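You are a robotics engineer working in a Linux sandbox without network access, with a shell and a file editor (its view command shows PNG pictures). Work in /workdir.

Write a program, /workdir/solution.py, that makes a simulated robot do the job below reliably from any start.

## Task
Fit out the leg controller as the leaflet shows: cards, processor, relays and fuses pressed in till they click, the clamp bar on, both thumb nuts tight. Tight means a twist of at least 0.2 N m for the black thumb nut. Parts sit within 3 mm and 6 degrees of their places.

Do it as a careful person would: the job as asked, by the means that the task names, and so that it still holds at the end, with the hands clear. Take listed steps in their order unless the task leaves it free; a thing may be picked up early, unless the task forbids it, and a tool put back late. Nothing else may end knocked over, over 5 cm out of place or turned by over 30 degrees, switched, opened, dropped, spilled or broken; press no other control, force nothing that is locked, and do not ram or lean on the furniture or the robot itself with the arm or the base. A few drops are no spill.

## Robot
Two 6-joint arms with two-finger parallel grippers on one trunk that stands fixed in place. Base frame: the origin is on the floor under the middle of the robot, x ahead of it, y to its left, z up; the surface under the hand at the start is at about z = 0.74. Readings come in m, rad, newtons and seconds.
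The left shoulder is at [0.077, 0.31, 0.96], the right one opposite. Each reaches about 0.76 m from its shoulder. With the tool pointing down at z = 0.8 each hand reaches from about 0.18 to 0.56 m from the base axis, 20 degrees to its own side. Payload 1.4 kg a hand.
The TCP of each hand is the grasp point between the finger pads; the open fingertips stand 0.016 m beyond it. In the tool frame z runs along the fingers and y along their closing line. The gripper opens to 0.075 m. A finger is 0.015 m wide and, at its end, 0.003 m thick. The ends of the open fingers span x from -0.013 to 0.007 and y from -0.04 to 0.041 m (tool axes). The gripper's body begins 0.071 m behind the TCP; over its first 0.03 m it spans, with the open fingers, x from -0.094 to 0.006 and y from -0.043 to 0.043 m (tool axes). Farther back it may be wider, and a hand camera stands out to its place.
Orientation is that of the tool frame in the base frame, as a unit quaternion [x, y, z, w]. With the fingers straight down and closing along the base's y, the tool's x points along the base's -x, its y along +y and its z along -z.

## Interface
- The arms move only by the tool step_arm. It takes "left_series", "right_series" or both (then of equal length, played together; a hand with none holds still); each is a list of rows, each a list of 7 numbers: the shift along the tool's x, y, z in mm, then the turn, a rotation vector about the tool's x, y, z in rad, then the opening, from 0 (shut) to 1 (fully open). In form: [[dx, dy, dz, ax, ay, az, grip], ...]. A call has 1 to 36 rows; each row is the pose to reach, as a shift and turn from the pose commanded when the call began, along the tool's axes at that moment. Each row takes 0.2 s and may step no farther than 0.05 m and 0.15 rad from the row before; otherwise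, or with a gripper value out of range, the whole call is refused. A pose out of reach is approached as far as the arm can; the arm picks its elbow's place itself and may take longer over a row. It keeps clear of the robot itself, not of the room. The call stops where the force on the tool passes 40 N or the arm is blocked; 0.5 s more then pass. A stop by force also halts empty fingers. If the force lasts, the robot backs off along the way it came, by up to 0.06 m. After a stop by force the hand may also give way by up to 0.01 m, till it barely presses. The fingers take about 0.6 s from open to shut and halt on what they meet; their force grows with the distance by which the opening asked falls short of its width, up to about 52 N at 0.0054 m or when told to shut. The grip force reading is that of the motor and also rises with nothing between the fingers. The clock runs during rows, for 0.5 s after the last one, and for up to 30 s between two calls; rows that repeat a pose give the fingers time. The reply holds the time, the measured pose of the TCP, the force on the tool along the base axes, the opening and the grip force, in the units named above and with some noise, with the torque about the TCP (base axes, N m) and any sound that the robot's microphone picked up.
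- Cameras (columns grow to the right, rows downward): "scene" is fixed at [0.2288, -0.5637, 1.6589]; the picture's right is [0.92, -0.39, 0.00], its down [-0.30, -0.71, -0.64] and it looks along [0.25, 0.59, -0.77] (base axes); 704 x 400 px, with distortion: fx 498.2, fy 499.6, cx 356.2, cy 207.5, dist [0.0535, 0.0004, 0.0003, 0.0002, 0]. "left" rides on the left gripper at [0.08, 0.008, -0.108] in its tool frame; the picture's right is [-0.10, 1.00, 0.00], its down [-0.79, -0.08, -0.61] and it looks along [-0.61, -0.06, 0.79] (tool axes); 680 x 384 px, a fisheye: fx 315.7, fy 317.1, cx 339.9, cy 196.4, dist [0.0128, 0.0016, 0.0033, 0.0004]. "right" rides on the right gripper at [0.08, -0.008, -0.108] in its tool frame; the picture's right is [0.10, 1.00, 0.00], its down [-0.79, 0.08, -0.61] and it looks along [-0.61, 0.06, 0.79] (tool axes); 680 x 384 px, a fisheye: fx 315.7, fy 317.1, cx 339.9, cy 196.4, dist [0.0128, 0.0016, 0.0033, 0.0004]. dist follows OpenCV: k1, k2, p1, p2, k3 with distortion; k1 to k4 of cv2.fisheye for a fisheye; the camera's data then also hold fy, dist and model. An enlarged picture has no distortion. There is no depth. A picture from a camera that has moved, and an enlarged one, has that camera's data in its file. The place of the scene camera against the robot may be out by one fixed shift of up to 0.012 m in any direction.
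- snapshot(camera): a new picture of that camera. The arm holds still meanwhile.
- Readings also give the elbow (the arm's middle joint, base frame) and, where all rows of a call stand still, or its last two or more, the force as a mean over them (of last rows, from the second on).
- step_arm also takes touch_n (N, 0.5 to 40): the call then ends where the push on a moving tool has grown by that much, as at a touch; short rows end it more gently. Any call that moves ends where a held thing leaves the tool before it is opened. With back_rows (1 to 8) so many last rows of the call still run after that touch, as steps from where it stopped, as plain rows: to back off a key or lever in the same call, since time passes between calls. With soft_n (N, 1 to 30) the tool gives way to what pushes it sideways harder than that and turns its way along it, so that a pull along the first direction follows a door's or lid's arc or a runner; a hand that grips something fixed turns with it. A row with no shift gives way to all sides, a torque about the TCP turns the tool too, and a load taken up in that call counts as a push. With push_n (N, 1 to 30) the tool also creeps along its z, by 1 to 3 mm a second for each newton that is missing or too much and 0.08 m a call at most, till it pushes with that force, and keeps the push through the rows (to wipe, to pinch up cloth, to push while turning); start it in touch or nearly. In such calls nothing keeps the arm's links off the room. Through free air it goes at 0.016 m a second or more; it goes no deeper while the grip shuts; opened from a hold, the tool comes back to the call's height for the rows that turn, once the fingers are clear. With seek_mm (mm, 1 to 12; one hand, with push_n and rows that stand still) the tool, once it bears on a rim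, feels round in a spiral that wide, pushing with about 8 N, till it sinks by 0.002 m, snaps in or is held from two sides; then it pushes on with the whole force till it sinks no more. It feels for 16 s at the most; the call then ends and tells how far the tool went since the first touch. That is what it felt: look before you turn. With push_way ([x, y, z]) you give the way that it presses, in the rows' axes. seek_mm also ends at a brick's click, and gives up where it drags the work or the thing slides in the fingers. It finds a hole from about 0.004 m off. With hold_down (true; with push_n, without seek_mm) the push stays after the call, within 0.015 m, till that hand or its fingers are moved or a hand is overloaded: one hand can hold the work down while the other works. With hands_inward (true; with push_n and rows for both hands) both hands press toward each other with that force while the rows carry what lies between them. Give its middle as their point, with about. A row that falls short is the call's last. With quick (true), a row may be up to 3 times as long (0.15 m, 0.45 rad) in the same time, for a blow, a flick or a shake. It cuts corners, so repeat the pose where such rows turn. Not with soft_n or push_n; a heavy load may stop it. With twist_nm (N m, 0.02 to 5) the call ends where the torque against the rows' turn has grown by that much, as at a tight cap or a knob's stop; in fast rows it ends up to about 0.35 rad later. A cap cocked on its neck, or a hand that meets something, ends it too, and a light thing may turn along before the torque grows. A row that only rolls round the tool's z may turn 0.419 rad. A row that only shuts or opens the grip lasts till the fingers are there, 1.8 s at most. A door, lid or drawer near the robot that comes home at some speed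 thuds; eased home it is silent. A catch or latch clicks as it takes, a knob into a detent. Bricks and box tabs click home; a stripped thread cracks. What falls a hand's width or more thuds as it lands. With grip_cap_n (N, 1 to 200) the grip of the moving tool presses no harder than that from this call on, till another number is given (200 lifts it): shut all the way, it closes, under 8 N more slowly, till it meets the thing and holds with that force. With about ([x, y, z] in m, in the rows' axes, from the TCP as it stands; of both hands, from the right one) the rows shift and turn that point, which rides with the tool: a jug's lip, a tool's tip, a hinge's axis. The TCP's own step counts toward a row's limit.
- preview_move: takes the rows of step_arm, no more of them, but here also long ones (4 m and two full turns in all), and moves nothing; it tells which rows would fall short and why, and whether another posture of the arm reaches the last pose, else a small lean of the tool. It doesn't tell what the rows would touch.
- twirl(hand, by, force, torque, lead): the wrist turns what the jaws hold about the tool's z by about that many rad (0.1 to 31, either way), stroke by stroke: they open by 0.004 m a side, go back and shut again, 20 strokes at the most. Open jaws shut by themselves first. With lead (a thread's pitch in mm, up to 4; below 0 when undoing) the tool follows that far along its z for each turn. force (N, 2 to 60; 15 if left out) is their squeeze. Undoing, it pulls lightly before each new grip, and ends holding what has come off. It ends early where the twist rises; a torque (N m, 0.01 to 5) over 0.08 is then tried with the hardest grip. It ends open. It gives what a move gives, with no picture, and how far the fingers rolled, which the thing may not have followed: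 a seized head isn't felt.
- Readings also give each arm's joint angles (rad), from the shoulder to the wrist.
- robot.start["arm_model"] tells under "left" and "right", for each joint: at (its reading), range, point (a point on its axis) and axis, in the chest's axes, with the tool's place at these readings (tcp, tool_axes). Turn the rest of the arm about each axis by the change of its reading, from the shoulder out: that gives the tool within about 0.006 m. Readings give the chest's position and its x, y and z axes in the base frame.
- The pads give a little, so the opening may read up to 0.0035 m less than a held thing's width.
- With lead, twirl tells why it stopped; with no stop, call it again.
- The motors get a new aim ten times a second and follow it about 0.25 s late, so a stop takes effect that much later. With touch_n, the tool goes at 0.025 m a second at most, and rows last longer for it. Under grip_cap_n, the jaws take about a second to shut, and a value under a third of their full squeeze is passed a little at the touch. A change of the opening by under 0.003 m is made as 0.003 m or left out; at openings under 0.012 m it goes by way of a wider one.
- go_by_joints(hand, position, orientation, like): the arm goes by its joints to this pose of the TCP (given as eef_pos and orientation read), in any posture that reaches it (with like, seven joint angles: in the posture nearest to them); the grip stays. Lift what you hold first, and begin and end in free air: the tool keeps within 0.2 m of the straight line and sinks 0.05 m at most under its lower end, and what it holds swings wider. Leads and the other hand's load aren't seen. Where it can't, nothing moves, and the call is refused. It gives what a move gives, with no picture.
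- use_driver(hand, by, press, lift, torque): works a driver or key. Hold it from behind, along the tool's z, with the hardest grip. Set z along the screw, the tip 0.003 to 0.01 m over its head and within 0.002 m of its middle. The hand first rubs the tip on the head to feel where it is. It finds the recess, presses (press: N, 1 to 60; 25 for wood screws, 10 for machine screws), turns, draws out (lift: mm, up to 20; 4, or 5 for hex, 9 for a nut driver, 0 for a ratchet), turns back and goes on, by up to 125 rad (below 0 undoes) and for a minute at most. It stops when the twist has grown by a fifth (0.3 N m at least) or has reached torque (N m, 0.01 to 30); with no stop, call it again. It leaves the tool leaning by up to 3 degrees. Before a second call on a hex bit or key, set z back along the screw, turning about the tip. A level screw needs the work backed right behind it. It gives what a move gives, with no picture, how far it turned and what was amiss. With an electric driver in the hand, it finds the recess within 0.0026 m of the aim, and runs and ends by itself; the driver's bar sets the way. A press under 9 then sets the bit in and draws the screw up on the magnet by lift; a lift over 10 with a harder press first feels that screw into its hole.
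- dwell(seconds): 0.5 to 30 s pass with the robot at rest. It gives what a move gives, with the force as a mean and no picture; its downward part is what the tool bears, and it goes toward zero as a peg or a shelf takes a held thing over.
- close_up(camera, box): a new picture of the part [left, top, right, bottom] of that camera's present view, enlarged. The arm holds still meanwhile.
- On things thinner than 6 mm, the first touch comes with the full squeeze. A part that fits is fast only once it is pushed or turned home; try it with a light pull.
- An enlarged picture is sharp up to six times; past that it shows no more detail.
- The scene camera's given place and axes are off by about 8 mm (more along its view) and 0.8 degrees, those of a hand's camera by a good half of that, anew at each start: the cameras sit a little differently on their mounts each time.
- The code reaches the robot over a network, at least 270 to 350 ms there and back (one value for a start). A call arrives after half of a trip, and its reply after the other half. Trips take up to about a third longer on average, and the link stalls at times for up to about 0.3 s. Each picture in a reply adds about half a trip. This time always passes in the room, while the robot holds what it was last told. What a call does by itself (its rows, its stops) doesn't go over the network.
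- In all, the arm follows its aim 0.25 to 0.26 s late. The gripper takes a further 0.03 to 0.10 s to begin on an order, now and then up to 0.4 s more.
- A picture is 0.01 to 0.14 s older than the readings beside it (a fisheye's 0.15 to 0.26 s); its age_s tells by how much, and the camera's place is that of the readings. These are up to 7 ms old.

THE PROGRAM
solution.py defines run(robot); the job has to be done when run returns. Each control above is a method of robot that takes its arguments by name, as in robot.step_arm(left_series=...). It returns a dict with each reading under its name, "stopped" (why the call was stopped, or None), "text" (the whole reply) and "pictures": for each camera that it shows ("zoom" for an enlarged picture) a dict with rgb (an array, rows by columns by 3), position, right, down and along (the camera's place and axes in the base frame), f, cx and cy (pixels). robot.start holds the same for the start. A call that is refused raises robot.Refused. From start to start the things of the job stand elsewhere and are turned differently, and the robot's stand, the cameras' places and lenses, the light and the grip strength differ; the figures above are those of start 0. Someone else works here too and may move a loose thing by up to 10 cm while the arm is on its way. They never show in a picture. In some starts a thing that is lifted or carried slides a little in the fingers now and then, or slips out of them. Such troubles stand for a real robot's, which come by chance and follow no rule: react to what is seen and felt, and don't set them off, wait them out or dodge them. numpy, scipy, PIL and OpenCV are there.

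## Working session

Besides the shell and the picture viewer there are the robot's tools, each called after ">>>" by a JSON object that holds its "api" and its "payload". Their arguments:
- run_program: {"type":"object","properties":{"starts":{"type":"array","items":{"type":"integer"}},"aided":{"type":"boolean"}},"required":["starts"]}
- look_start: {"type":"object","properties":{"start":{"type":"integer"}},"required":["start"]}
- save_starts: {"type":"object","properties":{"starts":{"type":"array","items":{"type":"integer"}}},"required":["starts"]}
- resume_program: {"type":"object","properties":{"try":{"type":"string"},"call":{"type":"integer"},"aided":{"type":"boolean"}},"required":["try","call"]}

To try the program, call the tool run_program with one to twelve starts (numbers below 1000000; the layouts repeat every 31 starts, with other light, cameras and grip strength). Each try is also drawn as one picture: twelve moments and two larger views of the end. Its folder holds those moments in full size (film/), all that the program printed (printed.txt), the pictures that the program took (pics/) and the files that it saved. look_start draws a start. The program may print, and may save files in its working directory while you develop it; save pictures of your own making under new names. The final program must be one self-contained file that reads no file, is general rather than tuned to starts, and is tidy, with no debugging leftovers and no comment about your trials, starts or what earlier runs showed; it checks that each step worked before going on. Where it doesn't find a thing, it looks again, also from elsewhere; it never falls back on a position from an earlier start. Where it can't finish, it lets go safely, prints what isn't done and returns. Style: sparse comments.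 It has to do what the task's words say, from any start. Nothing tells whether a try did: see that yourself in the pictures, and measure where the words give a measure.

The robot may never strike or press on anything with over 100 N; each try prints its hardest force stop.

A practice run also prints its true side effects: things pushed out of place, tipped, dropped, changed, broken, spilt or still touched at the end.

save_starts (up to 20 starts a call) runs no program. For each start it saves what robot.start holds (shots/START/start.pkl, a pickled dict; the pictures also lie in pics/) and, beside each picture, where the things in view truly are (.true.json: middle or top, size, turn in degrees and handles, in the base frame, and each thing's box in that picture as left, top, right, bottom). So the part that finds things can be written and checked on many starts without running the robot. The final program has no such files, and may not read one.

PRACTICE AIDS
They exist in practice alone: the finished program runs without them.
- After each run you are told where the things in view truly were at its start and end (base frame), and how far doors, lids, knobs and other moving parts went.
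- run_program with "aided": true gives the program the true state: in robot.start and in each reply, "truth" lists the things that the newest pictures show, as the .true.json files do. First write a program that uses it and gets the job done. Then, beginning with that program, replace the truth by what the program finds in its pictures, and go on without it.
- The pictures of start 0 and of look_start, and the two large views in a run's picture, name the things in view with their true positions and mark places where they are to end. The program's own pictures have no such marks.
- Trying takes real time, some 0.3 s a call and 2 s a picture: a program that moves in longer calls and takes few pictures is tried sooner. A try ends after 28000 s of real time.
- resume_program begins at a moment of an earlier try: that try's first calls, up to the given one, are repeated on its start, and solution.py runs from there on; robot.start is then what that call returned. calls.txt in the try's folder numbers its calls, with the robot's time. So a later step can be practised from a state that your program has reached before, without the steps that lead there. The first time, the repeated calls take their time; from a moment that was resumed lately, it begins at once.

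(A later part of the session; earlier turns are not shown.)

>>> {"api": "run_program", "payload": {"starts": [320,351,382,155,157,159,161,163,167,169,175,183]}}

```text
start 320: the program ran to its end; ended at 2506 s after 1108 calls; force stops 0; side effects: none; picture: runs/072_start320/film.png
truly, at the start (base frame, m): leg controller chassis middle [0.513, 0.055, 0.785], turned 85.0 degrees; orange clamp bar middle [0.533, 0.338, 0.763], turned -84.0 degrees; purple motor card middle [0.459, 0.412, 0.775], turned -84.0 degrees; purple motor card middle [0.465, 0.356, 0.775], turned -84.0 degrees; purple motor card middle [0.47, 0.301, 0.775], turned -84.0 degrees; purple motor card middle [0.476, 0.245, 0.775], turned -84.0 degrees; yellow blade fuse middle [0.504, -0.3, 0.755], turned -131.0 degrees; green blade fuse middle [0.514, -0.193, 0.755], turned 7.0 degrees; orange blade fuse middle [0.429, -0.33, 0.75], turned -176.0 degrees; red blade fuse middle [0.455, -0.177, 0.755], turned 0.0 degrees; blue power relay middle [0.568, -0.338, 0.762], turned -79.0 degrees; blue power relay middle [0.571, -0.191, 0.762], turned -7.0 degrees; red processor module middle [0.547, -0.115, 0.762], turned 84.0 degrees; black thumb nut middle [0.632, 0.446, 0.747], turned -73.0 degrees; black thumb nut middle [0.423, 0.245, 0.75], turned 111.0 degrees; fuse and relay board middle [0.534, -0.229, 0.753], turned -85.0 degrees
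truly, at the end (base frame, m): leg controller chassis middle [0.511, 0.055, 0.785], turned 85.0 degrees; orange clamp bar middle [0.469, 0.059, 0.814], turned 85.0 degrees; purple motor card middle [0.467, 0.044, 0.787], turned 85.0 degrees; purple motor card middle [0.474, 0.115, 0.787], turned 85.0 degrees; purple motor card middle [0.464, 0.008, 0.787], turned 85.0 degrees; purple motor card middle [0.47, 0.079, 0.787], turned 85.0 degrees; yellow blade fuse middle [0.539, -0.05, 0.78], turned 85.0 degrees; green blade fuse middle [0.541, -0.024, 0.78], turned 85.0 degrees; orange blade fuse middle [0.544, 0.002, 0.78], turned -95.0 degrees; red blade fuse middle [0.546, 0.028, 0.78], turned -95.0 degrees; blue power relay middle [0.554, 0.114, 0.781], turned -95.0 degrees; blue power relay middle [0.557, 0.151, 0.781], turned 85.0 degrees; red processor module middle [0.55, 0.07, 0.776], turned 85.0 degrees; black thumb nut middle [0.46, -0.041, 0.825], turned 102.0 degrees; black thumb nut middle [0.478, 0.159, 0.825], turned 86.0 degrees; motor card board middle [0.524, 0.337, 0.753], turned -84.0 degrees

start 351: the program ran to its end; ended at 2684 s after 1117 calls; force stops 0; side effects: none; picture: runs/072_start351/film.png
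truly, at the start (base frame, m): leg controller chassis middle [0.513, 0.055, 0.785], turned 85.0 degrees; orange clamp bar middle [0.533, 0.338, 0.763], turned -84.0 degrees; purple motor card middle [0.459, 0.412, 0.775], turned -84.0 degrees; purple motor card middle [0.465, 0.356, 0.775], turned -84.0 degrees; purple motor card middle [0.47, 0.301, 0.775], turned -84.0 degrees; purple motor card middle [0.476, 0.245, 0.775], turned -84.0 degrees; yellow blade fuse middle [0.504, -0.3, 0.755], turned -131.0 degrees; green blade fuse middle [0.514, -0.193, 0.755], turned 7.0 degrees; orange blade fuse middle [0.429, -0.33, 0.75], turned -176.0 degrees; red blade fuse middle [0.455, -0.177, 0.755], turned 0.0 degrees; blue power relay middle [0.568, -0.338, 0.762], turned -79.0 degrees; blue power relay middle [0.571, -0.191, 0.762], turned -7.0 degrees; red processor module middle [0.547, -0.115, 0.762], turned 84.0 degrees; black thumb nut middle [0.632, 0.446, 0.747], turned -73.0 degrees; black thumb nut middle [0.423, 0.245, 0.75], turned 111.0 degrees; motor card board middle [0.525, 0.337, 0.753], turned -84.0 degrees
truly, at the end (base frame, m): leg controller chassis middle [0.511, 0.055, 0.785], turned 84.0 degrees; orange clamp bar middle [0.47, 0.058, 0.814], turned 84.0 degrees; purple motor card middle [0.468, 0.043, 0.787], turned 84.0 degrees; purple motor card middle [0.475, 0.115, 0.787], turned 84.0 degrees; purple motor card middle [0.465, 0.008, 0.787], turned 84.0 degrees; purple motor card middle [0.471, 0.079, 0.787], turned 84.0 degrees; yellow blade fuse middle [0.539, -0.051, 0.78], turned 84.0 degrees; green blade fuse middle [0.541, -0.025, 0.78], turned 84.0 degrees; orange blade fuse middle [0.544, 0.001, 0.78], turned 84.0 degrees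; red blade fuse middle [0.547, 0.027, 0.78], turned -96.0 degrees; blue power relay middle [0.559, 0.15, 0.781], turned -96.0 degrees; blue power relay middle [0.555, 0.113, 0.781], turned -96.0 degrees; red processor module middle [0.551, 0.069, 0.776], turned 84.0 degrees; black thumb nut middle [0.46, -0.041, 0.825], turned 131.0 degrees; black thumb nut middle [0.479, 0.158, 0.825], turned 84.0 degrees; motor card board middle [0.525, 0.338, 0.753], turned -84.0 degrees

start 382: the program ran to its end; ended at 2544 s after 1110 calls; force stops 1, the hardest at 40 N; side effects: none; picture: runs/072_start382/film.png
truly, at the start (base frame, m): leg controller chassis middle [0.513, 0.055, 0.785], turned 85.0 degrees; orange clamp bar middle [0.533, 0.338, 0.763], turned -84.0 degrees; purple motor card middle [0.459, 0.412, 0.775], turned -84.0 degrees; purple motor card middle [0.465, 0.357, 0.775], turned -84.0 degrees; purple motor card middle [0.47, 0.301, 0.775], turned -84.0 degrees; purple motor card middle [0.476, 0.245, 0.775], turned -84.0 degrees; yellow blade fuse middle [0.504, -0.3, 0.755], turned -131.0 degrees; green blade fuse middle [0.514, -0.193, 0.755], turned 7.0 degrees; orange blade fuse middle [0.429, -0.33, 0.75], turned -176.0 degrees; red blade fuse middle [0.456, -0.176, 0.755], turned 0.0 degrees; blue power relay middle [0.569, -0.338, 0.762], turned -79.0 degrees; blue power relay middle [0.571, -0.19, 0.762], turned -7.0 degrees; red processor module middle [0.547, -0.115, 0.762], turned 84.0 degrees; black thumb nut middle [0.631, 0.446, 0.747], turned -73.0 degrees; black thumb nut middle [0.422, 0.245, 0.75], turned 111.0 degrees; motor card board middle [0.525, 0.337, 0.753], turned -84.0 degrees
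truly, at the end (base frame, m): leg controller chassis middle [0.51, 0.055, 0.785], turned 85.0 degrees; orange clamp bar middle [0.469, 0.059, 0.814], turned -95.0 degrees; purple motor card middle [0.47, 0.08, 0.787], turned 85.0 degrees; purple motor card middle [0.467, 0.044, 0.787], turned 85.0 degrees; purple motor card middle [0.473, 0.116, 0.787], turned 85.0 degrees; purple motor card middle [0.464, 0.008, 0.787], turned 85.0 degrees; yellow blade fuse middle [0.539, -0.05, 0.78], turned -95.0 degrees; green blade fuse middle [0.542, -0.024, 0.781], turned 85.0 degrees; orange blade fuse middle [0.543, 0.002, 0.78], turned 85.0 degrees; red blade fuse middle [0.546, 0.028, 0.78], turned -95.0 degrees; blue power relay middle [0.557, 0.152, 0.782], turned 85.0 degrees; blue power relay middle [0.553, 0.114, 0.781], turned -95.0 degrees; red processor module middle [0.549, 0.07, 0.777], turned 85.0 degrees; black thumb nut middle [0.459, -0.04, 0.825], turned -35.0 degrees; black thumb nut middle [0.477, 0.159, 0.825], turned -125.0 degrees; motor card board middle [0.524, 0.337, 0.753], turned -84.0 degrees

start 155: the program ran to its end; ended at 2736 s after 1197 calls; force stops 0; side effects: none; picture: runs/072_start155/film.png
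truly, at the start (base frame, m): leg controller chassis middle [0.47, 0.054, 0.785], turned 34.0 degrees; orange clamp bar middle [0.538, 0.33, 0.763], turned -90.0 degrees; purple motor card middle [0.472, 0.411, 0.775], turned -90.0 degrees; purple motor card middle [0.472, 0.355, 0.775], turned -90.0 degrees; purple motor card middle [0.503, 0.297, 0.765], turned 102.0 degrees; purple motor card middle [0.434, 0.219, 0.756], turned 62.0 degrees; yellow blade fuse middle [0.637, -0.267, 0.756], turned 0.0 degrees; green blade fuse middle [0.447, -0.171, 0.755], turned 55.0 degrees; orange blade fuse middle [0.599, -0.319, 0.755], turned 21.0 degrees; red blade fuse middle [0.508, -0.223, 0.755], turned 147.0 degrees; blue power relay middle [0.409, -0.282, 0.751], turned 71.0 degrees; blue power relay middle [0.43, -0.372, 0.751], turned -57.0 degrees; red processor module middle [0.556, -0.156, 0.764], turned -90.0 degrees; black thumb nut middle [0.646, 0.341, 0.747], turned -87.0 degrees; black thumb nut middle [0.582, 0.403, 0.758], turned 71.0 degrees; fuse and relay board middle [0.53, -0.228, 0.753], turned -90.0 degrees
truly, at the end (base frame, m): leg controller chassis middle [0.469, 0.055, 0.785], turned 34.0 degrees; orange clamp bar middle [0.446, 0.089, 0.814], turned 34.0 degrees; purple motor card middle [0.403, 0.061, 0.787], turned 34.0 degrees; purple motor card middle [0.433, 0.081, 0.787], turned 34.0 degrees; purple motor card middle [0.463, 0.101, 0.787], turned 34.0 degrees; purple motor card middle [0.493, 0.121, 0.787], turned 34.0 degrees; yellow blade fuse middle [0.406, -0.034, 0.78], turned 34.0 degrees; green blade fuse middle [0.427, -0.019, 0.78], turned 34.0 degrees; orange blade fuse middle [0.449, -0.005, 0.78], turned -146.0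 degrees; red blade fuse middle [0.47, 0.01, 0.78], turned -146.0 degrees; blue power relay middle [0.574, 0.079, 0.781], turned -146.0 degrees; blue power relay middle [0.542, 0.058, 0.781], turned 34.0 degrees; red processor module middle [0.505, 0.033, 0.776], turned 34.0 degrees; black thumb nut middle [0.529, 0.145, 0.825], turned -1.0 degrees; black thumb nut middle [0.363, 0.034, 0.825], turned -133.0 degrees; motor card board middle [0.53, 0.33, 0.753], turned -90.0 degrees

start 157: the program ran to its end; ended at 2902 s after 1334 calls; force stops 0; side effects: none; picture: runs/072_start157/film.png
truly, at the start (base frame, m): leg controller chassis middle [0.51, -0.063, 0.785], turned -15.0 degrees; orange clamp bar middle [0.542, 0.23, 0.763], turned -90.0 degrees; purple motor card middle [0.476, 0.311, 0.775], turned -90.0 degrees; purple motor card middle [0.476, 0.255, 0.775], turned -90.0 degrees; purple motor card middle [0.476, 0.199, 0.775], turned -90.0 degrees; purple motor card middle [0.49, 0.107, 0.756], turned 18.0 degrees; yellow blade fuse middle [0.542, -0.466, 0.749], turned -103.0 degrees; green blade fuse middle [0.445, -0.207, 0.755], turned 122.0 degrees; orange blade fuse middle [0.403, -0.428, 0.744], turned -164.0 degrees; red blade fuse middle [0.486, -0.328, 0.755], turned 144.0 degrees; blue power relay middle [0.577, -0.363, 0.762], turned 116.0 degrees; blue power relay middle [0.5, -0.495, 0.754], turned -47.0 degrees; red processor module middle [0.502, -0.27, 0.763], turned -45.0 degrees; black thumb nut middle [0.592, 0.26, 0.758], turned -90.0 degrees; black thumb nut middle [0.605, 0.187, 0.758], turned -73.0 degrees; fuse and relay board middle [0.53, -0.33, 0.753], turned -90.0 degrees
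truly, at the end (base frame, m): leg controller chassis middle [0.511, -0.063, 0.785], turned -16.0 degrees; orange clamp bar middle [0.523, -0.023, 0.814], turned -16.0 degrees; purple motor card middle [0.507, -0.019, 0.787], turned -16.0 degrees; purple motor card middle [0.472, -0.009, 0.787], turned -16.0 degrees; purple motor card middle [0.542, -0.028, 0.787], turned -16.0 degrees; purple motor card middle [0.577, -0.038, 0.787], turned -16.0 degrees; yellow blade fuse middle [0.402, -0.072, 0.78], turned 164.0 degrees; green blade fuse middle [0.428, -0.079, 0.78], turned 164.0 degrees; orange blade fuse middle [0.453, -0.086, 0.78], turned -16.0 degrees; red blade fuse middle [0.478, -0.093, 0.78], turned -16.0 degrees; blue power relay middle [0.561, -0.116, 0.782], turned -16.0 degrees; blue power relay middle [0.597, -0.127, 0.781], turned 164.0 degrees; red processor module middle [0.518, -0.105, 0.776], turned -16.0 degrees; black thumb nut middle [0.618, -0.049, 0.825], turned -9.0 degrees; black thumb nut middle [0.426, 0.004, 0.825], turned -153.0 degrees; fuse and relay board middle [0.53, -0.33, 0.753], turned -90.0 degrees

start 159: the program ran to its end; ended at 2702 s after 1166 calls; force stops 0; side effects: none; picture: runs/072_start159/film.png
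truly, at the start (base frame, m): leg controller chassis middle [0.566, 0.139, 0.785], turned -89.0 degrees; orange clamp bar middle [0.539, 0.425, 0.763], turned -91.0 degrees; purple motor card middle [0.474, 0.507, 0.775], turned -91.0 degrees; purple motor card middle [0.474, 0.451, 0.775], turned -91.0 degrees; purple motor card middle [0.465, 0.295, 0.752], turned -88.0 degrees; purple motor card middle [0.416, 0.353, 0.752], turned -1.0 degrees; yellow blade fuse middle [0.412, -0.252, 0.749], turned 168.0 degrees; green blade fuse middle [0.531, -0.02, 0.755], turned -112.0 degrees; orange blade fuse middle [0.591, -0.096, 0.755], turned -112.0 degrees; red blade fuse middle [0.449, -0.002, 0.755], turned 90.0 degrees; blue power relay middle [0.599, -0.237, 0.762], turned -97.0 degrees; blue power relay middle [0.47, -0.184, 0.762], turned -79.0 degrees; red processor module middle [0.514, -0.093, 0.764], turned 135.0 degrees; black thumb nut middle [0.475, 0.573, 0.753], turned 9.0 degrees; black thumb nut middle [0.598, 0.461, 0.758], turned -143.0 degrees; motor card board middle [0.531, 0.425, 0.753], turned -91.0 degrees
truly, at the end (base frame, m): leg controller chassis middle [0.531, 0.147, 0.785], turned -90.0 degrees; orange clamp bar middle [0.573, 0.146, 0.814], turned 90.0 degrees; purple motor card middle [0.573, 0.162, 0.787], turned -90.0 degrees; purple motor card middle [0.573, 0.198, 0.787], turned -90.0 degrees; purple motor card middle [0.573, 0.126, 0.787], turned -90.0 degrees; purple motor card middle [0.573, 0.09, 0.787], turned -90.0 degrees; yellow blade fuse middle [0.493, 0.249, 0.78], turned 90.0 degrees; green blade fuse middle [0.493, 0.223, 0.78], turned 90.0 degrees; orange blade fuse middle [0.493, 0.197, 0.78], turned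 -90.0 degrees; red blade fuse middle [0.493, 0.171, 0.78], turned 90.0 degrees; blue power relay middle [0.493, 0.047, 0.781], turned -90.0 degrees; blue power relay middle [0.493, 0.085, 0.781], turned 90.0 degrees; red processor module middle [0.493, 0.129, 0.776], turned -90.0 degrees; black thumb nut middle [0.574, 0.047, 0.825], turned 161.0 degrees; black thumb nut middle [0.573, 0.247, 0.825], turned 46.0 degrees; motor card board middle [0.531, 0.425, 0.753], turned -91.0 degrees

start 161: the program ran to its end; ended at 1285 s after 531 calls; force stops 0; side effects: none; picture: runs/072_start161/film.png
truly, at the start (base frame, m): leg controller chassis middle [0.473, 0.051, 0.785], turned 76.0 degrees; orange clamp bar middle [0.538, 0.33, 0.763], turned -90.0 degrees; purple motor card middle [0.472, 0.412, 0.775], turned -90.0 degrees; purple motor card middle [0.472, 0.356, 0.775], turned -90.0 degrees; purple motor card middle [0.472, 0.3, 0.775], turned -90.0 degrees; purple motor card middle [0.419, 0.28, 0.753], turned 165.0 degrees; yellow blade fuse middle [0.434, -0.294, 0.755], turned -63.0 degrees; green blade fuse middle [0.478, -0.115, 0.755], turned 88.0 degrees; orange blade fuse middle [0.643, -0.051, 0.756], turned 151.0 degrees; red blade fuse middle [0.539, -0.223, 0.767], turned 145.0 degrees; blue power relay middle [0.584, -0.21, 0.762], turned 107.0 degrees; blue power relay middle [0.573, -0.275, 0.762], turned -31.0 degrees; red processor module middle [0.554, -0.158, 0.764], turned -90.0 degrees; black thumb nut middle [0.645, 0.265, 0.747], turned 139.0 degrees; black thumb nut middle [0.588, 0.275, 0.758], turned -90.0 degrees; motor card board middle [0.53, 0.33, 0.753], turned -90.0 degrees
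truly, at the end (base frame, m): leg controller chassis middle [0.473, 0.051, 0.785], turned 76.0 degrees; orange clamp bar middle [0.538, 0.33, 0.763], turned -90.0 degrees; purple motor card middle [0.428, 0.047, 0.787], turned 76.0 degrees; purple motor card middle [0.446, 0.116, 0.787], turned 76.0 degrees; purple motor card middle [0.437, 0.082, 0.787], turned 76.0 degrees; purple motor card middle [0.42, 0.012, 0.788], turned 76.0 degrees; yellow blade fuse middle [0.434, -0.294, 0.755], turned -63.0 degrees; green blade fuse middle [0.478, -0.115, 0.755], turned 89.0 degrees; orange blade fuse middle [0.643, -0.051, 0.756], turned 151.0 degrees; red blade fuse middle [0.504, 0.018, 0.78], turned 76.0 degrees; blue power relay middle [0.535, 0.139, 0.781], turned -104.0 degrees; blue power relay middle [0.525, 0.102, 0.781], turned 76.0 degrees; red processor module middle [0.514, 0.059, 0.776], turned 76.0 degrees; black thumb nut middle [0.645, 0.265, 0.747], turned 139.0 degrees; black thumb nut middle [0.588, 0.275, 0.758], turned -90.0 degrees; motor card board middle [0.53, 0.33, 0.753], turned -90.0 degrees

start 163: the program ran to its end; ended at 1295 s after 597 calls; force stops 0; side effects: none; picture: runs/072_start163/film.png
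truly, at the start (base frame, m): leg controller chassis middle [0.511, 0.059, 0.785], turned 160.0 degrees; orange clamp bar middle [0.523, 0.33, 0.763], turned -83.0 degrees; purple motor card middle [0.447, 0.403, 0.775], turned -83.0 degrees; purple motor card middle [0.454, 0.347, 0.775], turned -83.0 degrees; purple motor card middle [0.501, 0.274, 0.764], turned -173.0 degrees; purple motor card middle [0.467, 0.236, 0.775], turned -83.0 degrees; yellow blade fuse middle [0.462, -0.382, 0.744], turned -46.0 degrees; green blade fuse middle [0.51, -0.137, 0.755], turned 35.0 degrees; orange blade fuse middle [0.635, -0.369, 0.744], turned -165.0 degrees; red blade fuse middle [0.559, -0.092, 0.75], turned 89.0 degrees; blue power relay middle [0.516, -0.256, 0.762], turned -19.0 degrees; blue power relay middle [0.596, -0.094, 0.758], turned 90.0 degrees; red processor module middle [0.555, -0.158, 0.764], turned -90.0 degrees; black thumb nut middle [0.413, 0.464, 0.753], turned 18.0 degrees; black thumb nut middle [0.567, 0.318, 0.758], turned 3.0 degrees; motor card board middle [0.515, 0.329, 0.753], turned -83.0 degrees
truly, at the end (base frame, m): leg controller chassis middle [0.511, 0.059, 0.785], turned 160.0 degrees; orange clamp bar middle [0.524, 0.33, 0.763], turned -82.0 degrees; purple motor card middle [0.477, 0.026, 0.787], turned 160.0 degrees; purple motor card middle [0.511, 0.014, 0.787], turned 160.0 degrees; purple motor card middle [0.545, 0.002, 0.787], turned 160.0 degrees; purple motor card middle [0.444, 0.039, 0.787], turned 160.0 degrees; yellow blade fuse middle [0.462, -0.382, 0.744], turned -46.0 degrees; green blade fuse middle [0.51, -0.137, 0.755], turned 35.0 degrees; orange blade fuse middle [0.635, -0.369, 0.744], turned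 -165.0 degrees; red blade fuse middle [0.546, 0.086, 0.78], turned 160.0 degrees; blue power relay middle [0.466, 0.116, 0.782], turned -20.0 degrees; blue power relay middle [0.43, 0.129, 0.781], turned 160.0 degrees; red processor module middle [0.507, 0.1, 0.776], turned 160.0 degrees; black thumb nut middle [0.413, 0.464, 0.753], turned 18.0 degrees; black thumb nut middle [0.567, 0.318, 0.758], turned 3.0 degrees; motor card board middle [0.515, 0.329, 0.753], turned -83.0 degrees

start 167: the program ran to its end; ended at 2622 s after 1136 calls; force stops 0; side effects: none; picture: runs/072_start167/film.png
truly, at the start (base frame, m): leg controller chassis middle [0.534, 0.089, 0.785], turned 81.0 degrees; orange clamp bar middle [0.534, 0.381, 0.763], turned -90.0 degrees; purple motor card middle [0.468, 0.463, 0.775], turned -90.0 degrees; purple motor card middle [0.468, 0.407, 0.775], turned -90.0 degrees; purple motor card middle [0.398, 0.394, 0.749], turned 129.0 degrees; purple motor card middle [0.485, 0.297, 0.766], turned 88.0 degrees; yellow blade fuse middle [0.583, -0.148, 0.755], turned 48.0 degrees; green blade fuse middle [0.433, -0.085, 0.755], turned -117.0 degrees; orange blade fuse middle [0.507, -0.295, 0.755], turned -5.0 degrees; red blade fuse middle [0.47, -0.126, 0.755], turned -43.0 degrees; blue power relay middle [0.534, -0.217, 0.762], turned -51.0 degrees; blue power relay middle [0.593, -0.208, 0.762], turned 109.0 degrees; red processor module middle [0.555, -0.108, 0.764], turned -90.0 degrees; black thumb nut middle [0.595, 0.266, 0.758], turned 44.0 degrees; black thumb nut middle [0.593, 0.52, 0.753], turned 3.0 degrees; motor card board middle [0.526, 0.381, 0.753], turned -90.0 degrees
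truly, at the end (base frame, m): leg controller chassis middle [0.533, 0.09, 0.785], turned 81.0 degrees; orange clamp bar middle [0.491, 0.096, 0.814], turned 81.0 degrees; purple motor card middle [0.5, 0.152, 0.787], turned 81.0 degrees; purple motor card middle [0.489, 0.081, 0.787], turned 81.0 degrees; purple motor card middle [0.495, 0.116, 0.787], turned 81.0 degrees; purple motor card middle [0.484, 0.045, 0.787], turned 81.0 degrees; yellow blade fuse middle [0.555, -0.017, 0.78], turned -99.0 degrees; green blade fuse middle [0.559, 0.009, 0.78], turned -99.0 degrees; orange blade fuse middle [0.563, 0.034, 0.78], turned -99.0 degrees; red blade fuse middle [0.567, 0.06, 0.78], turned -99.0 degrees; blue power relay middle [0.586, 0.183, 0.781], turned 81.0 degrees; blue power relay middle [0.58, 0.145, 0.781], turned -99.0 degrees; red processor module middle [0.573, 0.101, 0.776], turned 81.0 degrees; black thumb nut middle [0.507, 0.195, 0.825], turned -29.0 degrees; black thumb nut middle [0.476, -0.003, 0.825], turned 127.0 degrees; motor card board middle [0.526, 0.381, 0.753], turned -90.0 degrees

start 169: the program ran to its end; ended at 1250 s after 560 calls; force stops 0; side effects: none; picture: runs/072_start169/film.png
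truly, at the start (base frame, m): leg controller chassis middle [0.518, 0.067, 0.785], turned -1.0 degrees; orange clamp bar middle [0.545, 0.345, 0.763], turned -79.0 degrees; purple motor card middle [0.465, 0.413, 0.775], turned -79.0 degrees; purple motor card middle [0.476, 0.358, 0.775], turned -79.0 degrees; purple motor card middle [0.46, 0.321, 0.763], turned -79.0 degrees; purple motor card middle [0.503, 0.214, 0.756], turned 174.0 degrees; yellow blade fuse middle [0.518, -0.28, 0.755], turned 28.0 degrees; green blade fuse middle [0.48, -0.065, 0.744], turned -105.0 degrees; orange blade fuse middle [0.745, -0.345, 0.744], turned -167.0 degrees; red blade fuse middle [0.484, -0.179, 0.755], turned -8.0 degrees; blue power relay middle [0.573, -0.206, 0.762], turned 150.0 degrees; blue power relay middle [0.401, -0.209, 0.754], turned 170.0 degrees; red processor module middle [0.522, -0.097, 0.76], turned 23.0 degrees; black thumb nut middle [0.45, 0.448, 0.758], turned -66.0 degrees; black thumb nut middle [0.63, 0.226, 0.751], turned 162.0 degrees; fuse and relay board middle [0.53, -0.23, 0.753], turned -90.0 degrees
truly, at the end (base frame, m): leg controller chassis middle [0.518, 0.067, 0.785], turned -1.0 degrees; orange clamp bar middle [0.545, 0.345, 0.763], turned -79.0 degrees; purple motor card middle [0.503, 0.109, 0.787], turned -1.0 degrees; purple motor card middle [0.467, 0.109, 0.787], turned -1.0 degrees; purple motor card middle [0.539, 0.108, 0.787], turned -1.0 degrees; purple motor card middle [0.575, 0.108, 0.788], turned -1.0 degrees; yellow blade fuse middle [0.518, -0.28, 0.755], turned 28.0 degrees; green blade fuse middle [0.48, -0.065, 0.744], turned -105.0 degrees; orange blade fuse middle [0.745, -0.345, 0.744], turned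 -167.0 degrees; red blade fuse middle [0.484, -0.179, 0.755], turned -8.0 degrees; blue power relay middle [0.58, 0.028, 0.781], turned -1.0 degrees; blue power relay middle [0.617, 0.028, 0.782], turned -1.0 degrees; red processor module middle [0.536, 0.028, 0.776], turned -1.0 degrees; black thumb nut middle [0.45, 0.448, 0.758], turned -66.0 degrees; black thumb nut middle [0.63, 0.226, 0.751], turned 162.0 degrees; motor card board middle [0.537, 0.344, 0.753], turned -79.0 degrees

start 175: the program ran to its end; ended at 2539 s after 1152 calls; force stops 0; side effects: none; picture: runs/072_start175/film.png
truly, at the start (base frame, m): leg controller chassis middle [0.507, -0.076, 0.785], turned 170.0 degrees; orange clamp bar middle [0.551, 0.228, 0.763], turned -80.0 degrees; purple motor card middle [0.472, 0.297, 0.775], turned -80.0 degrees; purple motor card middle [0.482, 0.242, 0.775], turned -80.0 degrees; purple motor card middle [0.503, 0.211, 0.774], turned -49.0 degrees; purple motor card middle [0.5, 0.132, 0.775], turned -80.0 degrees; yellow blade fuse middle [0.563, -0.204, 0.755], turned 123.0 degrees; green blade fuse middle [0.513, -0.322, 0.755], turned 8.0 degrees; orange blade fuse middle [0.394, -0.236, 0.744], turned -177.0 degrees; red blade fuse middle [0.445, -0.266, 0.755], turned 84.0 degrees; blue power relay middle [0.437, -0.452, 0.762], turned -115.0 degrees; blue power relay middle [0.609, -0.472, 0.751], turned 10.0 degrees; red processor module middle [0.544, -0.249, 0.764], turned -88.0 degrees; black thumb nut middle [0.602, 0.277, 0.758], turned -27.0 degrees; black thumb nut middle [0.626, 0.119, 0.758], turned 171.0 degrees; fuse and relay board middle [0.522, -0.322, 0.753], turned -88.0 degrees
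truly, at the end (base frame, m): leg controller chassis middle [0.475, -0.076, 0.785], turned 169.0 degrees; orange clamp bar middle [0.467, -0.118, 0.814], turned -11.0 degrees; purple motor card middle [0.411, -0.106, 0.787], turned 169.0 degrees; purple motor card middle [0.447, -0.113, 0.787], turned 169.0 degrees; purple motor card middle [0.482, -0.12, 0.787], turned 169.0 degrees; purple motor card middle [0.517, -0.128, 0.787], turned 169.0 degrees; yellow blade fuse middle [0.582, -0.059, 0.78], turned 169.0 degrees; green blade fuse middle [0.557, -0.054, 0.78], turned -11.0 degrees; orange blade fuse middle [0.532, -0.049, 0.78], turned 169.0 degrees; red blade fuse middle [0.506, -0.043, 0.78], turned -11.0 degrees; blue power relay middle [0.385, -0.018, 0.781], turned 169.0 degrees; blue power relay middle [0.422, -0.026, 0.781], turned 169.0 degrees; red processor module middle [0.465, -0.035, 0.776], turned 169.0 degrees; black thumb nut middle [0.565, -0.137, 0.825], turned 152.0 degrees; black thumb nut middle [0.369, -0.097, 0.825], turned 130.0 degrees; fuse and relay board middle [0.522, -0.322, 0.753], turned -88.0 degrees

start 183: the program ran to its end; ended at 2784 s after 1210 calls; force stops 0; side effects: none; picture: runs/072_start183/film.png
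truly, at the start (base frame, m): leg controller chassis middle [0.52, 0.05, 0.785], turned -90.0 degrees; orange clamp bar middle [0.538, 0.33, 0.763], turned -90.0 degrees; purple motor card middle [0.472, 0.411, 0.775], turned -90.0 degrees; purple motor card middle [0.472, 0.355, 0.775], turned -90.0 degrees; purple motor card middle [0.472, 0.299, 0.775], turned -90.0 degrees; purple motor card middle [0.483, 0.197, 0.752], turned -89.0 degrees; yellow blade fuse middle [0.397, -0.321, 0.744], turned -164.0 degrees; green blade fuse middle [0.455, -0.098, 0.749], turned 88.0 degrees; orange blade fuse middle [0.488, -0.286, 0.755], turned 171.0 degrees; red blade fuse middle [0.492, -0.223, 0.755], turned 47.0 degrees; blue power relay middle [0.587, -0.368, 0.755], turned -101.0 degrees; blue power relay middle [0.581, -0.281, 0.762], turned 119.0 degrees; red processor module middle [0.516, -0.096, 0.756], turned 77.0 degrees; black thumb nut middle [0.58, 0.435, 0.758], turned -54.0 degrees; black thumb nut middle [0.586, 0.211, 0.758], turned 52.0 degrees; motor card board middle [0.53, 0.33, 0.753], turned -90.0 degrees
truly, at the end (base frame, m): leg controller chassis middle [0.521, 0.05, 0.785], turned -90.0 degrees; orange clamp bar middle [0.564, 0.05, 0.814], turned 90.0 degrees; purple motor card middle [0.563, 0.065, 0.787], turned -90.0 degrees; purple motor card middle [0.563, 0.029, 0.787], turned -90.0 degrees; purple motor card middle [0.563, 0.102, 0.787], turned -90.0 degrees; purple motor card middle [0.563, -0.006, 0.787], turned -90.0 degrees; yellow blade fuse middle [0.483, 0.152, 0.78], turned -90.0 degrees; green blade fuse middle [0.482, 0.126, 0.78], turned -90.0 degrees; orange blade fuse middle [0.483, 0.1, 0.78], turned -90.0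 degrees; red blade fuse middle [0.483, 0.074, 0.78], turned 90.0 degrees; blue power relay middle [0.483, -0.05, 0.781], turned -90.0 degrees; blue power relay middle [0.483, -0.012, 0.781], turned 90.0 degrees; red processor module middle [0.483, 0.032, 0.776], turned -90.0 degrees; black thumb nut middle [0.563, -0.05, 0.825], turned -105.0 degrees; black thumb nut middle [0.563, 0.15, 0.825], turned -6.0 degrees; motor card board middle [0.53, 0.33, 0.753], turned -90.0 degrees
```

```bash
cd /workdir && dev/sm 072 6; for s in 161 163 169; do grep -m2 -A12 TROUBLE runs/072_start$s/dbg.txt | cut -c1-170 | head -24; done
```

```text
== 072_start155: 71 107 235 308 384 440 502 558 613 670 712 749 916 1196  1985s
 137 TROUBLE Trouble the fingers did not get round the motor card 
 912 twists [0.37, 0.45]
1005 TROUBLE Awkward the thumb nut does not go onto its stud 
1192 twists [0.35, 0.45, 0.49]
1197 END []
== 072_start157: 76 117 151 205 285 338 377 431 484 541 599 639 846 1333  2066s
 842 twists [0.38, 0.46]
 894 TROUBLE Awkward the thumb nut is held awkwardly 
 926 TROUBLE Awkward the thumb nut is held awkwardly 
 944 TROUBLE Lost the thumb nut is not where it was 
1329 twists [0.22, 0.25, 0.39, 0.48]
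1334 END []
== 072_start159: 96 135 210 267 320 377 420 477 532 591 650 706 918 1165  2034s
 914 twists [0.23, 0.17, 0.34, 0.42, 0.51]
1161 twists [0.38, 0.42]
1166 END []
== 072_start161: 70 106 143 196 271 328 385 422  779s
 426 TROUBLE IndexError too many indices for array: array is 1-dimensional, but 3 were indexed arm, T = fingertip_pose(self.arms, heights, top, shift)
IndexError: too many indices for array: array is 1-dimensional, but 3 were indexed
 432 TROUBLE IndexError too many indices for array: array is 1-dimensional, but 3 were indexed arm, T = fingertip_pose(self.arms, heights, top, shift)
IndexError: too many indices for array: array is 1-dimensional, but 3 were indexed
 438 TROUBLE IndexError too many indices for array: array is 1-dimensional, but 3 were indexed arm, T = fingertip_pose(self.arms, heights, top, shift)
IndexError: too many indices for array: array is 1-dimensional, but 3 were indexed
== 072_start163: 71 126 166 220 294 349 408 488  865s
 492 TROUBLE IndexError too many indices for array: array is 1-dimensional, but 3 were indexed arm, T = fingertip_pose(self.arms, heights, top, shift)
IndexError: too many indices for array: array is 1-dimensional, but 3 were indexed
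 498 TROUBLE IndexError too many indices for array: array is 1-dimensional, but 3 were indexed arm, T = fingertip_pose(self.arms, heights, top, shift)
IndexError: too many indices for array: array is 1-dimensional, but 3 were indexed
 504 TROUBLE IndexError too many indices for array: array is 1-dimensional, but 3 were indexed arm, T = fingertip_pose(self.arms, heights, top, shift)
IndexError: too many indices for array: array is 1-dimensional, but 3 were indexed
== 072_start167: 72 110 162 234 328 389 448 507 586 664 718 757 941 1135  1902s
 937 twists [0.33, 0.4, 0.51]
1131 twists [0.28, 0.52, 0.45]
1136 END []
== 072_start169: 91 132 209 286 329 386  730s
 454 TROUBLE IndexError too many indices for array: array is 1-dimensional, but 3 were indexed ngertip_pose(self.arms, self.heights(part), crown)
IndexError: too many indices for array: array is 1-dimensional, but 3 were indexed
 461 TROUBLE IndexError too many indices for array: array is 1-dimensional, but 3 were indexed ngertip_pose(self.arms, self.heights(part), crown)
IndexError: too many indices for array: array is 1-dimensional, but 3 were indexed
 467 TROUBLE IndexError too many indices for array: array is 1-dimensional, but 3 were indexed ngertip_pose(self.arms, self.heights(part), crown)
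IndexError: too many indices for array: array is 1-dimensional, but 3 were indexed
== 072_start175: 100 135 190 247 286 342 400 456 530 608 720 759 926 1151  1942s
 461 TROUBLE Lost the orange fuse is not where it was 
 639 TROUBLE Trouble the fingers did not get round the yellow fuse 
 659 TROUBLE Trouble the fingers did not get round the yellow fuse 
 922 twists [0.26, 0.34, 0.45, 0.43]
 944 TROUBLE Awkward the thumb nut is held awkwardly 
1147 twists [0.18, 0.36, 0.36, 0.46, 0.57]
== 072_start183: 71 109 166 227 304 362 471 544 620 681 740 781 984 1209  2046s
 401 TROUBLE Awkward the relay is held awkwardly 
 980 twists [0.25, 0.33, 0.5, 0.56]
1205 twists [0.29, 0.36, 0.56, 0.6]
1210 END []
== 072_start320: 73 113 153 191 236 296 374 450 505 563 616 656 830 1107  1849s
 826 twists [0.28, 0.34, 0.4, 0.48]
 916 TROUBLE Awkward the thumb nut does not go onto its stud 
1103 twists [0.33, 0.25, 0.35, 0.44, 0.52]
1108 END []
== 072_start351: 69 108 163 202 240 294 353 407 465 523 580 630 839 1116  1940s
 835 twists [0.14, 0.46, 0.4]
 931 TROUBLE Awkward the thumb nut does not go onto its stud 
1112 twists [0.4, 0.39]
1117 END []
== 072_start382: 69 108 146 183 225 285 344 424 482 541 617 662 835 1109  1899s
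 618 TROUBLE Trouble the left arm was stopped in row 5 (left hand): the force on the tool passed its limit at 40 N (the readings are from after the st
 831 twists [0.31, 0.37, 0.45]
 921 TROUBLE Awkward the thumb nut does not go onto its stud 
1105 twists [0.23, 0.4, 0.46]
1110 END []
 426 TROUBLE IndexError too many indices for array: array is 1-dimensional, but 3 were indexed  arm, T = fingertip_pose(self.arms, heights, top, shift)
             ~~~~~~~~~~~~~~^^^^^^^^^^^^^^^^^^^^^^^^^^^^^^^^
  File "solution.py", line 2060, in fingertip_pose
    options = [(cost, arm, T) for arm in arms for T, cost in zip(*fingertip_poses(arm, heights, point, shift))]
                                                                  ~~~~~~~~~~~~~~~^^^^^^^^^^^^^^^^^^^^^^^^^^^^
  File "solution.py", line 2044, in fingertip_poses
    tips = np.c_[[0.35, 0] - [5.85, 3] * np.clip(8 * LEANS[:, 2, :2], -1, 1), np.full(len(LEANS), TIP_Z)]
                                                     ~~~~~^^^^^^^^^^
IndexError: too many indices for array: array is 1-dimensional, but 3 were indexed

 432     inspect orange fuse 0.52 0.41 [634.7 -49. 761.4]r[-174.  45.7  -0.1] 0 [-0.5  0.6  0.2]
 432   cost inf
 432   plan orange fuse None
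--
 432 TROUBLE IndexError too many indices for array: array is 1-dimensional, but 3 were indexed  arm, T = fingertip_pose(self.arms, heights, top, shift)
             ~~~~~~~~~~~~~~^^^^^^^^^^^^^^^^^^^^^^^^^^^^^^^^
  File "solution.py", line 2060, in fingertip_pose
    options = [(cost, arm, T) for arm in arms for T, cost in zip(*fingertip_poses(arm, heights, point, shift))]
                                                                  ~~~~~~~~~~~~~~~^^^^^^^^^^^^^^^^^^^^^^^^^^^^
  File "solution.py", line 2044, in fingertip_poses
    tips = np.c_[[0.35, 0] - [5.85, 3] * np.clip(8 * LEANS[:, 2, :2], -1, 1), np.full(len(LEANS), TIP_Z)]
                                                     ~~~~~^^^^^^^^^^
IndexError: too many indices for array: array is 1-dimensional, but 3 were indexed

 492 TROUBLE IndexError too many indices for array: array is 1-dimensional, but 3 were indexed  arm, T = fingertip_pose(self.arms, heights, top, shift)
             ~~~~~~~~~~~~~~^^^^^^^^^^^^^^^^^^^^^^^^^^^^^^^^
  File "solution.py", line 2060, in fingertip_pose
    options = [(cost, arm, T) for arm in arms for T, cost in zip(*fingertip_poses(arm, heights, point, shift))]
                                                                  ~~~~~~~~~~~~~~~^^^^^^^^^^^^^^^^^^^^^^^^^^^^
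  File "solution.py", line 2044, in fingertip_poses
    tips = np.c_[[0.35, 0] - [5.85, 3] * np.clip(8 * LEANS[:, 2, :2], -1, 1), np.full(len(LEANS), TIP_Z)]
                                                     ~~~~~^^^^^^^^^^
IndexError: too many indices for array: array is 1-dimensional, but 3 were indexed

 498     inspect orange fuse 0.74 0.19 [630.3 -371.9 741.9]r[-12.  88.7 11.9] 1 [-0.4  0.1 -2.7]
 498   cost inf
 498   plan orange fuse None
--
 498 TROUBLE IndexError too many indices for array: array is 1-dimensional, but 3 were indexed  arm, T = fingertip_pose(self.arms, heights, top, shift)
             ~~~~~~~~~~~~~~^^^^^^^^^^^^^^^^^^^^^^^^^^^^^^^^
  File "solution.py", line 2060, in fingertip_pose
    options = [(cost, arm, T) for arm in arms for T, cost in zip(*fingertip_poses(arm, heights, point, shift))]
                                                                  ~~~~~~~~~~~~~~~^^^^^^^^^^^^^^^^^^^^^^^^^^^^
  File "solution.py", line 2044, in fingertip_poses
    tips = np.c_[[0.35, 0] - [5.85, 3] * np.clip(8 * LEANS[:, 2, :2], -1, 1), np.full(len(LEANS), TIP_Z)]
                                                     ~~~~~^^^^^^^^^^
IndexError: too many indices for array: array is 1-dimensional, but 3 were indexed

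 454 TROUBLE IndexError too many indices for array: array is 1-dimensional, but 3 were indexed ngertip_pose(self.arms, self.heights(part), crown)
             ~~~~~~~~~~~~~~^^^^^^^^^^^^^^^^^^^^^^^^^^^^^^^^^^^^^^
  File "solution.py", line 2060, in fingertip_pose
    options = [(cost, arm, T) for arm in arms for T, cost in zip(*fingertip_poses(arm, heights, point, shift))]
                                                                  ~~~~~~~~~~~~~~~^^^^^^^^^^^^^^^^^^^^^^^^^^^^
  File "solution.py", line 2044, in fingertip_poses
    tips = np.c_[[0.35, 0] - [5.85, 3] * np.clip(8 * LEANS[:, 2, :2], -1, 1), np.full(len(LEANS), TIP_Z)]
                                                     ~~~~~^^^^^^^^^^
IndexError: too many indices for array: array is 1-dimensional, but 3 were indexed

 461       pushed? 0.38 0.37 [-0.5  1.6  2.1]
 461     inspect relay 0.59 0.49 [612.1 29. 775.4]r[-0.7 -3.3 -0.3] 1 [ 1.1 -2.1 -2.3]
 461   stands [-0.2 -0.  0.8]r[-0.7 -3.3 0.1]
 461 TROUBLE IndexError too many indices for array: array is 1-dimensional, but 3 were indexed ngertip_pose(self.arms, self.heights(part), crown)
             ~~~~~~~~~~~~~~^^^^^^^^^^^^^^^^^^^^^^^^^^^^^^^^^^^^^^
  File "solution.py", line 2060, in fingertip_pose
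    options = [(cost, arm, T) for arm in arms for T, cost in zip(*fingertip_poses(arm, heights, point, shift))]
                                                                  ~~~~~~~~~~~~~~~^^^^^^^^^^^^^^^^^^^^^^^^^^^^
  File "solution.py", line 2044, in fingertip_poses
    tips = np.c_[[0.35, 0] - [5.85, 3] * np.clip(8 * LEANS[:, 2, :2], -1, 1), np.full(len(LEANS), TIP_Z)]
                                                     ~~~~~^^^^^^^^^^
IndexError: too many indices for array: array is 1-dimensional, but 3 were indexed

 465       pushed? 0.36 0.36 [-0.4 -0.   0.2]
```

```bash
cd /workdir && sed -i 's/\bLEANS\b/EASINGS/g' src/60_moves.py && cat dev/lint.py | head -50; W=250 dev/lg 072_start382 580 630; grep -h leaning runs/072_start*/dbg.txt | sed 's/  */ /g' | awk '$3<$4 || $5>2' | head -50
```

```text
import ast,re,sys,collections
s=open(sys.argv[1]).read(); t=ast.parse(s)
words=collections.Counter(re.findall(r'[A-Za-z_]\w*',s))
for n in ast.walk(t):
    if isinstance(n,(ast.FunctionDef,ast.ClassDef)) and words[n.name]<2 and n.name!='run' and not n.name.startswith('__'): print('unused def',n.name,n.lineno)
    if isinstance(n,ast.Name) and isinstance(n.ctx,ast.Store) and words[n.id]<2: print('unused name',n.id,n.lineno)
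    if isinstance(n,ast.Attribute) and isinstance(n.ctx,ast.Store) and len(re.findall(r'\.'+n.attr+r'\b',s))<2: print('unused attr',n.attr,n.lineno)
    if isinstance(n,ast.Import):
        for a in n.names:
            if words[(a.asname or a.name)]<2: print('unused import',a.name)
    if isinstance(n,ast.FunctionDef):
        st={m.id for m in ast.walk(n) if isinstance(m,ast.Name) and isinstance(m.ctx,ast.Store)}|{a.arg for a in n.args.args}
        ld={m.id for m in ast.walk(n) if isinstance(m,ast.Name) and isinstance(m.ctx,ast.Load)}
        if st-ld-{'_','self'}: print('unused local',n.name,st-ld-{'_','self'})
loads={n.attr for n in ast.walk(t) if isinstance(n,ast.Attribute) and isinstance(n.ctx,ast.Load)}
print('never read:',{n.attr for n in ast.walk(t) if isinstance(n,ast.Attribute) and isinstance(n.ctx,ast.Store)}-loads)
for i,l in enumerate(s.splitlines(),1):
    if len(l)>120: print('long',i,len(l))
print(len(s.splitlines()),'lines')
 580 offset [-0.4 0.9 23.4]r[0. 0. -0.2]
 585 landed [-0.5 -1.4 10.6]r[-0.4 -0. 0.1] [0. 0.]
 588 offset [-0.1 0.4 6.3]r[0.2 -0.1 -0. ]
 589 press 13 [-2.2 0. -3.5]r[-0. -0. 0.2]
 590 press 16 [-7.2 -2.3 -6.7]r[0.4 -0.5 -0.1]
 591 press 19 [-6.6 -2. -7. ]r[0.4 -0.5 -0.2]
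 592 press 22 [-8.6 -2.2 -7.1]r[0.3 -0.9 -0.2]
 593 ! stopped in row 20 (left hand): the arm was blocked; the commanded pose is now the measured one None
 595 offset [-2.1 -2.4 11.4]r[-1. 0.7 0.5]
 602 offset [-2.5 -1. 26. ]r[-0.3 0.6 -0.1]
 608 landed [-0.1 -1.2 10.1]r[-0.4 -0.1 0.1] [ 0. -0.]
 611 offset [0.2 0.2 5.5]r[0.6 -0.2 -0.2]
 612 press 13 [-1.1 -0. -1.8]r[-0. 0.6 0.3]
 613 ! None snap
 613 press 16 [0.3 0.1 0.2]r[-0. 0.6 0.3]
 617 time yellow fuse 1104 74
 617 rise 8 4.8
 618 ! stopped in row 5 (left hand): the force on the tool passed its limit at 40 N (the readings are from after the stop); the commanded pose is now the measured one None
 618 TROUBLE Trouble the left arm was stopped in row 5 (left hand): the force on the tool passed its limit at 40 N (the readings are from after the stop); the commanded pose is now the measured one 
 620 rise 14 25.0
 620 leaning 9 9 1.8 [-0.7 1.29 0.48 0.93 0.16 -0.56]
 625 inspect clamp bar 0.78 0 [512.2 346.7 760.2]r[-0.4 0.8 -83.4] 2 [-0.3 -0.2 2. ]
 625 cost 0.5
 625 plan clamp bar ('left', '[-37.6 0. 13.8]r[0. 165. 0.]', 20.0, '[508. 383.9 773.5]r[112.2 126.2 -15.3]')
```

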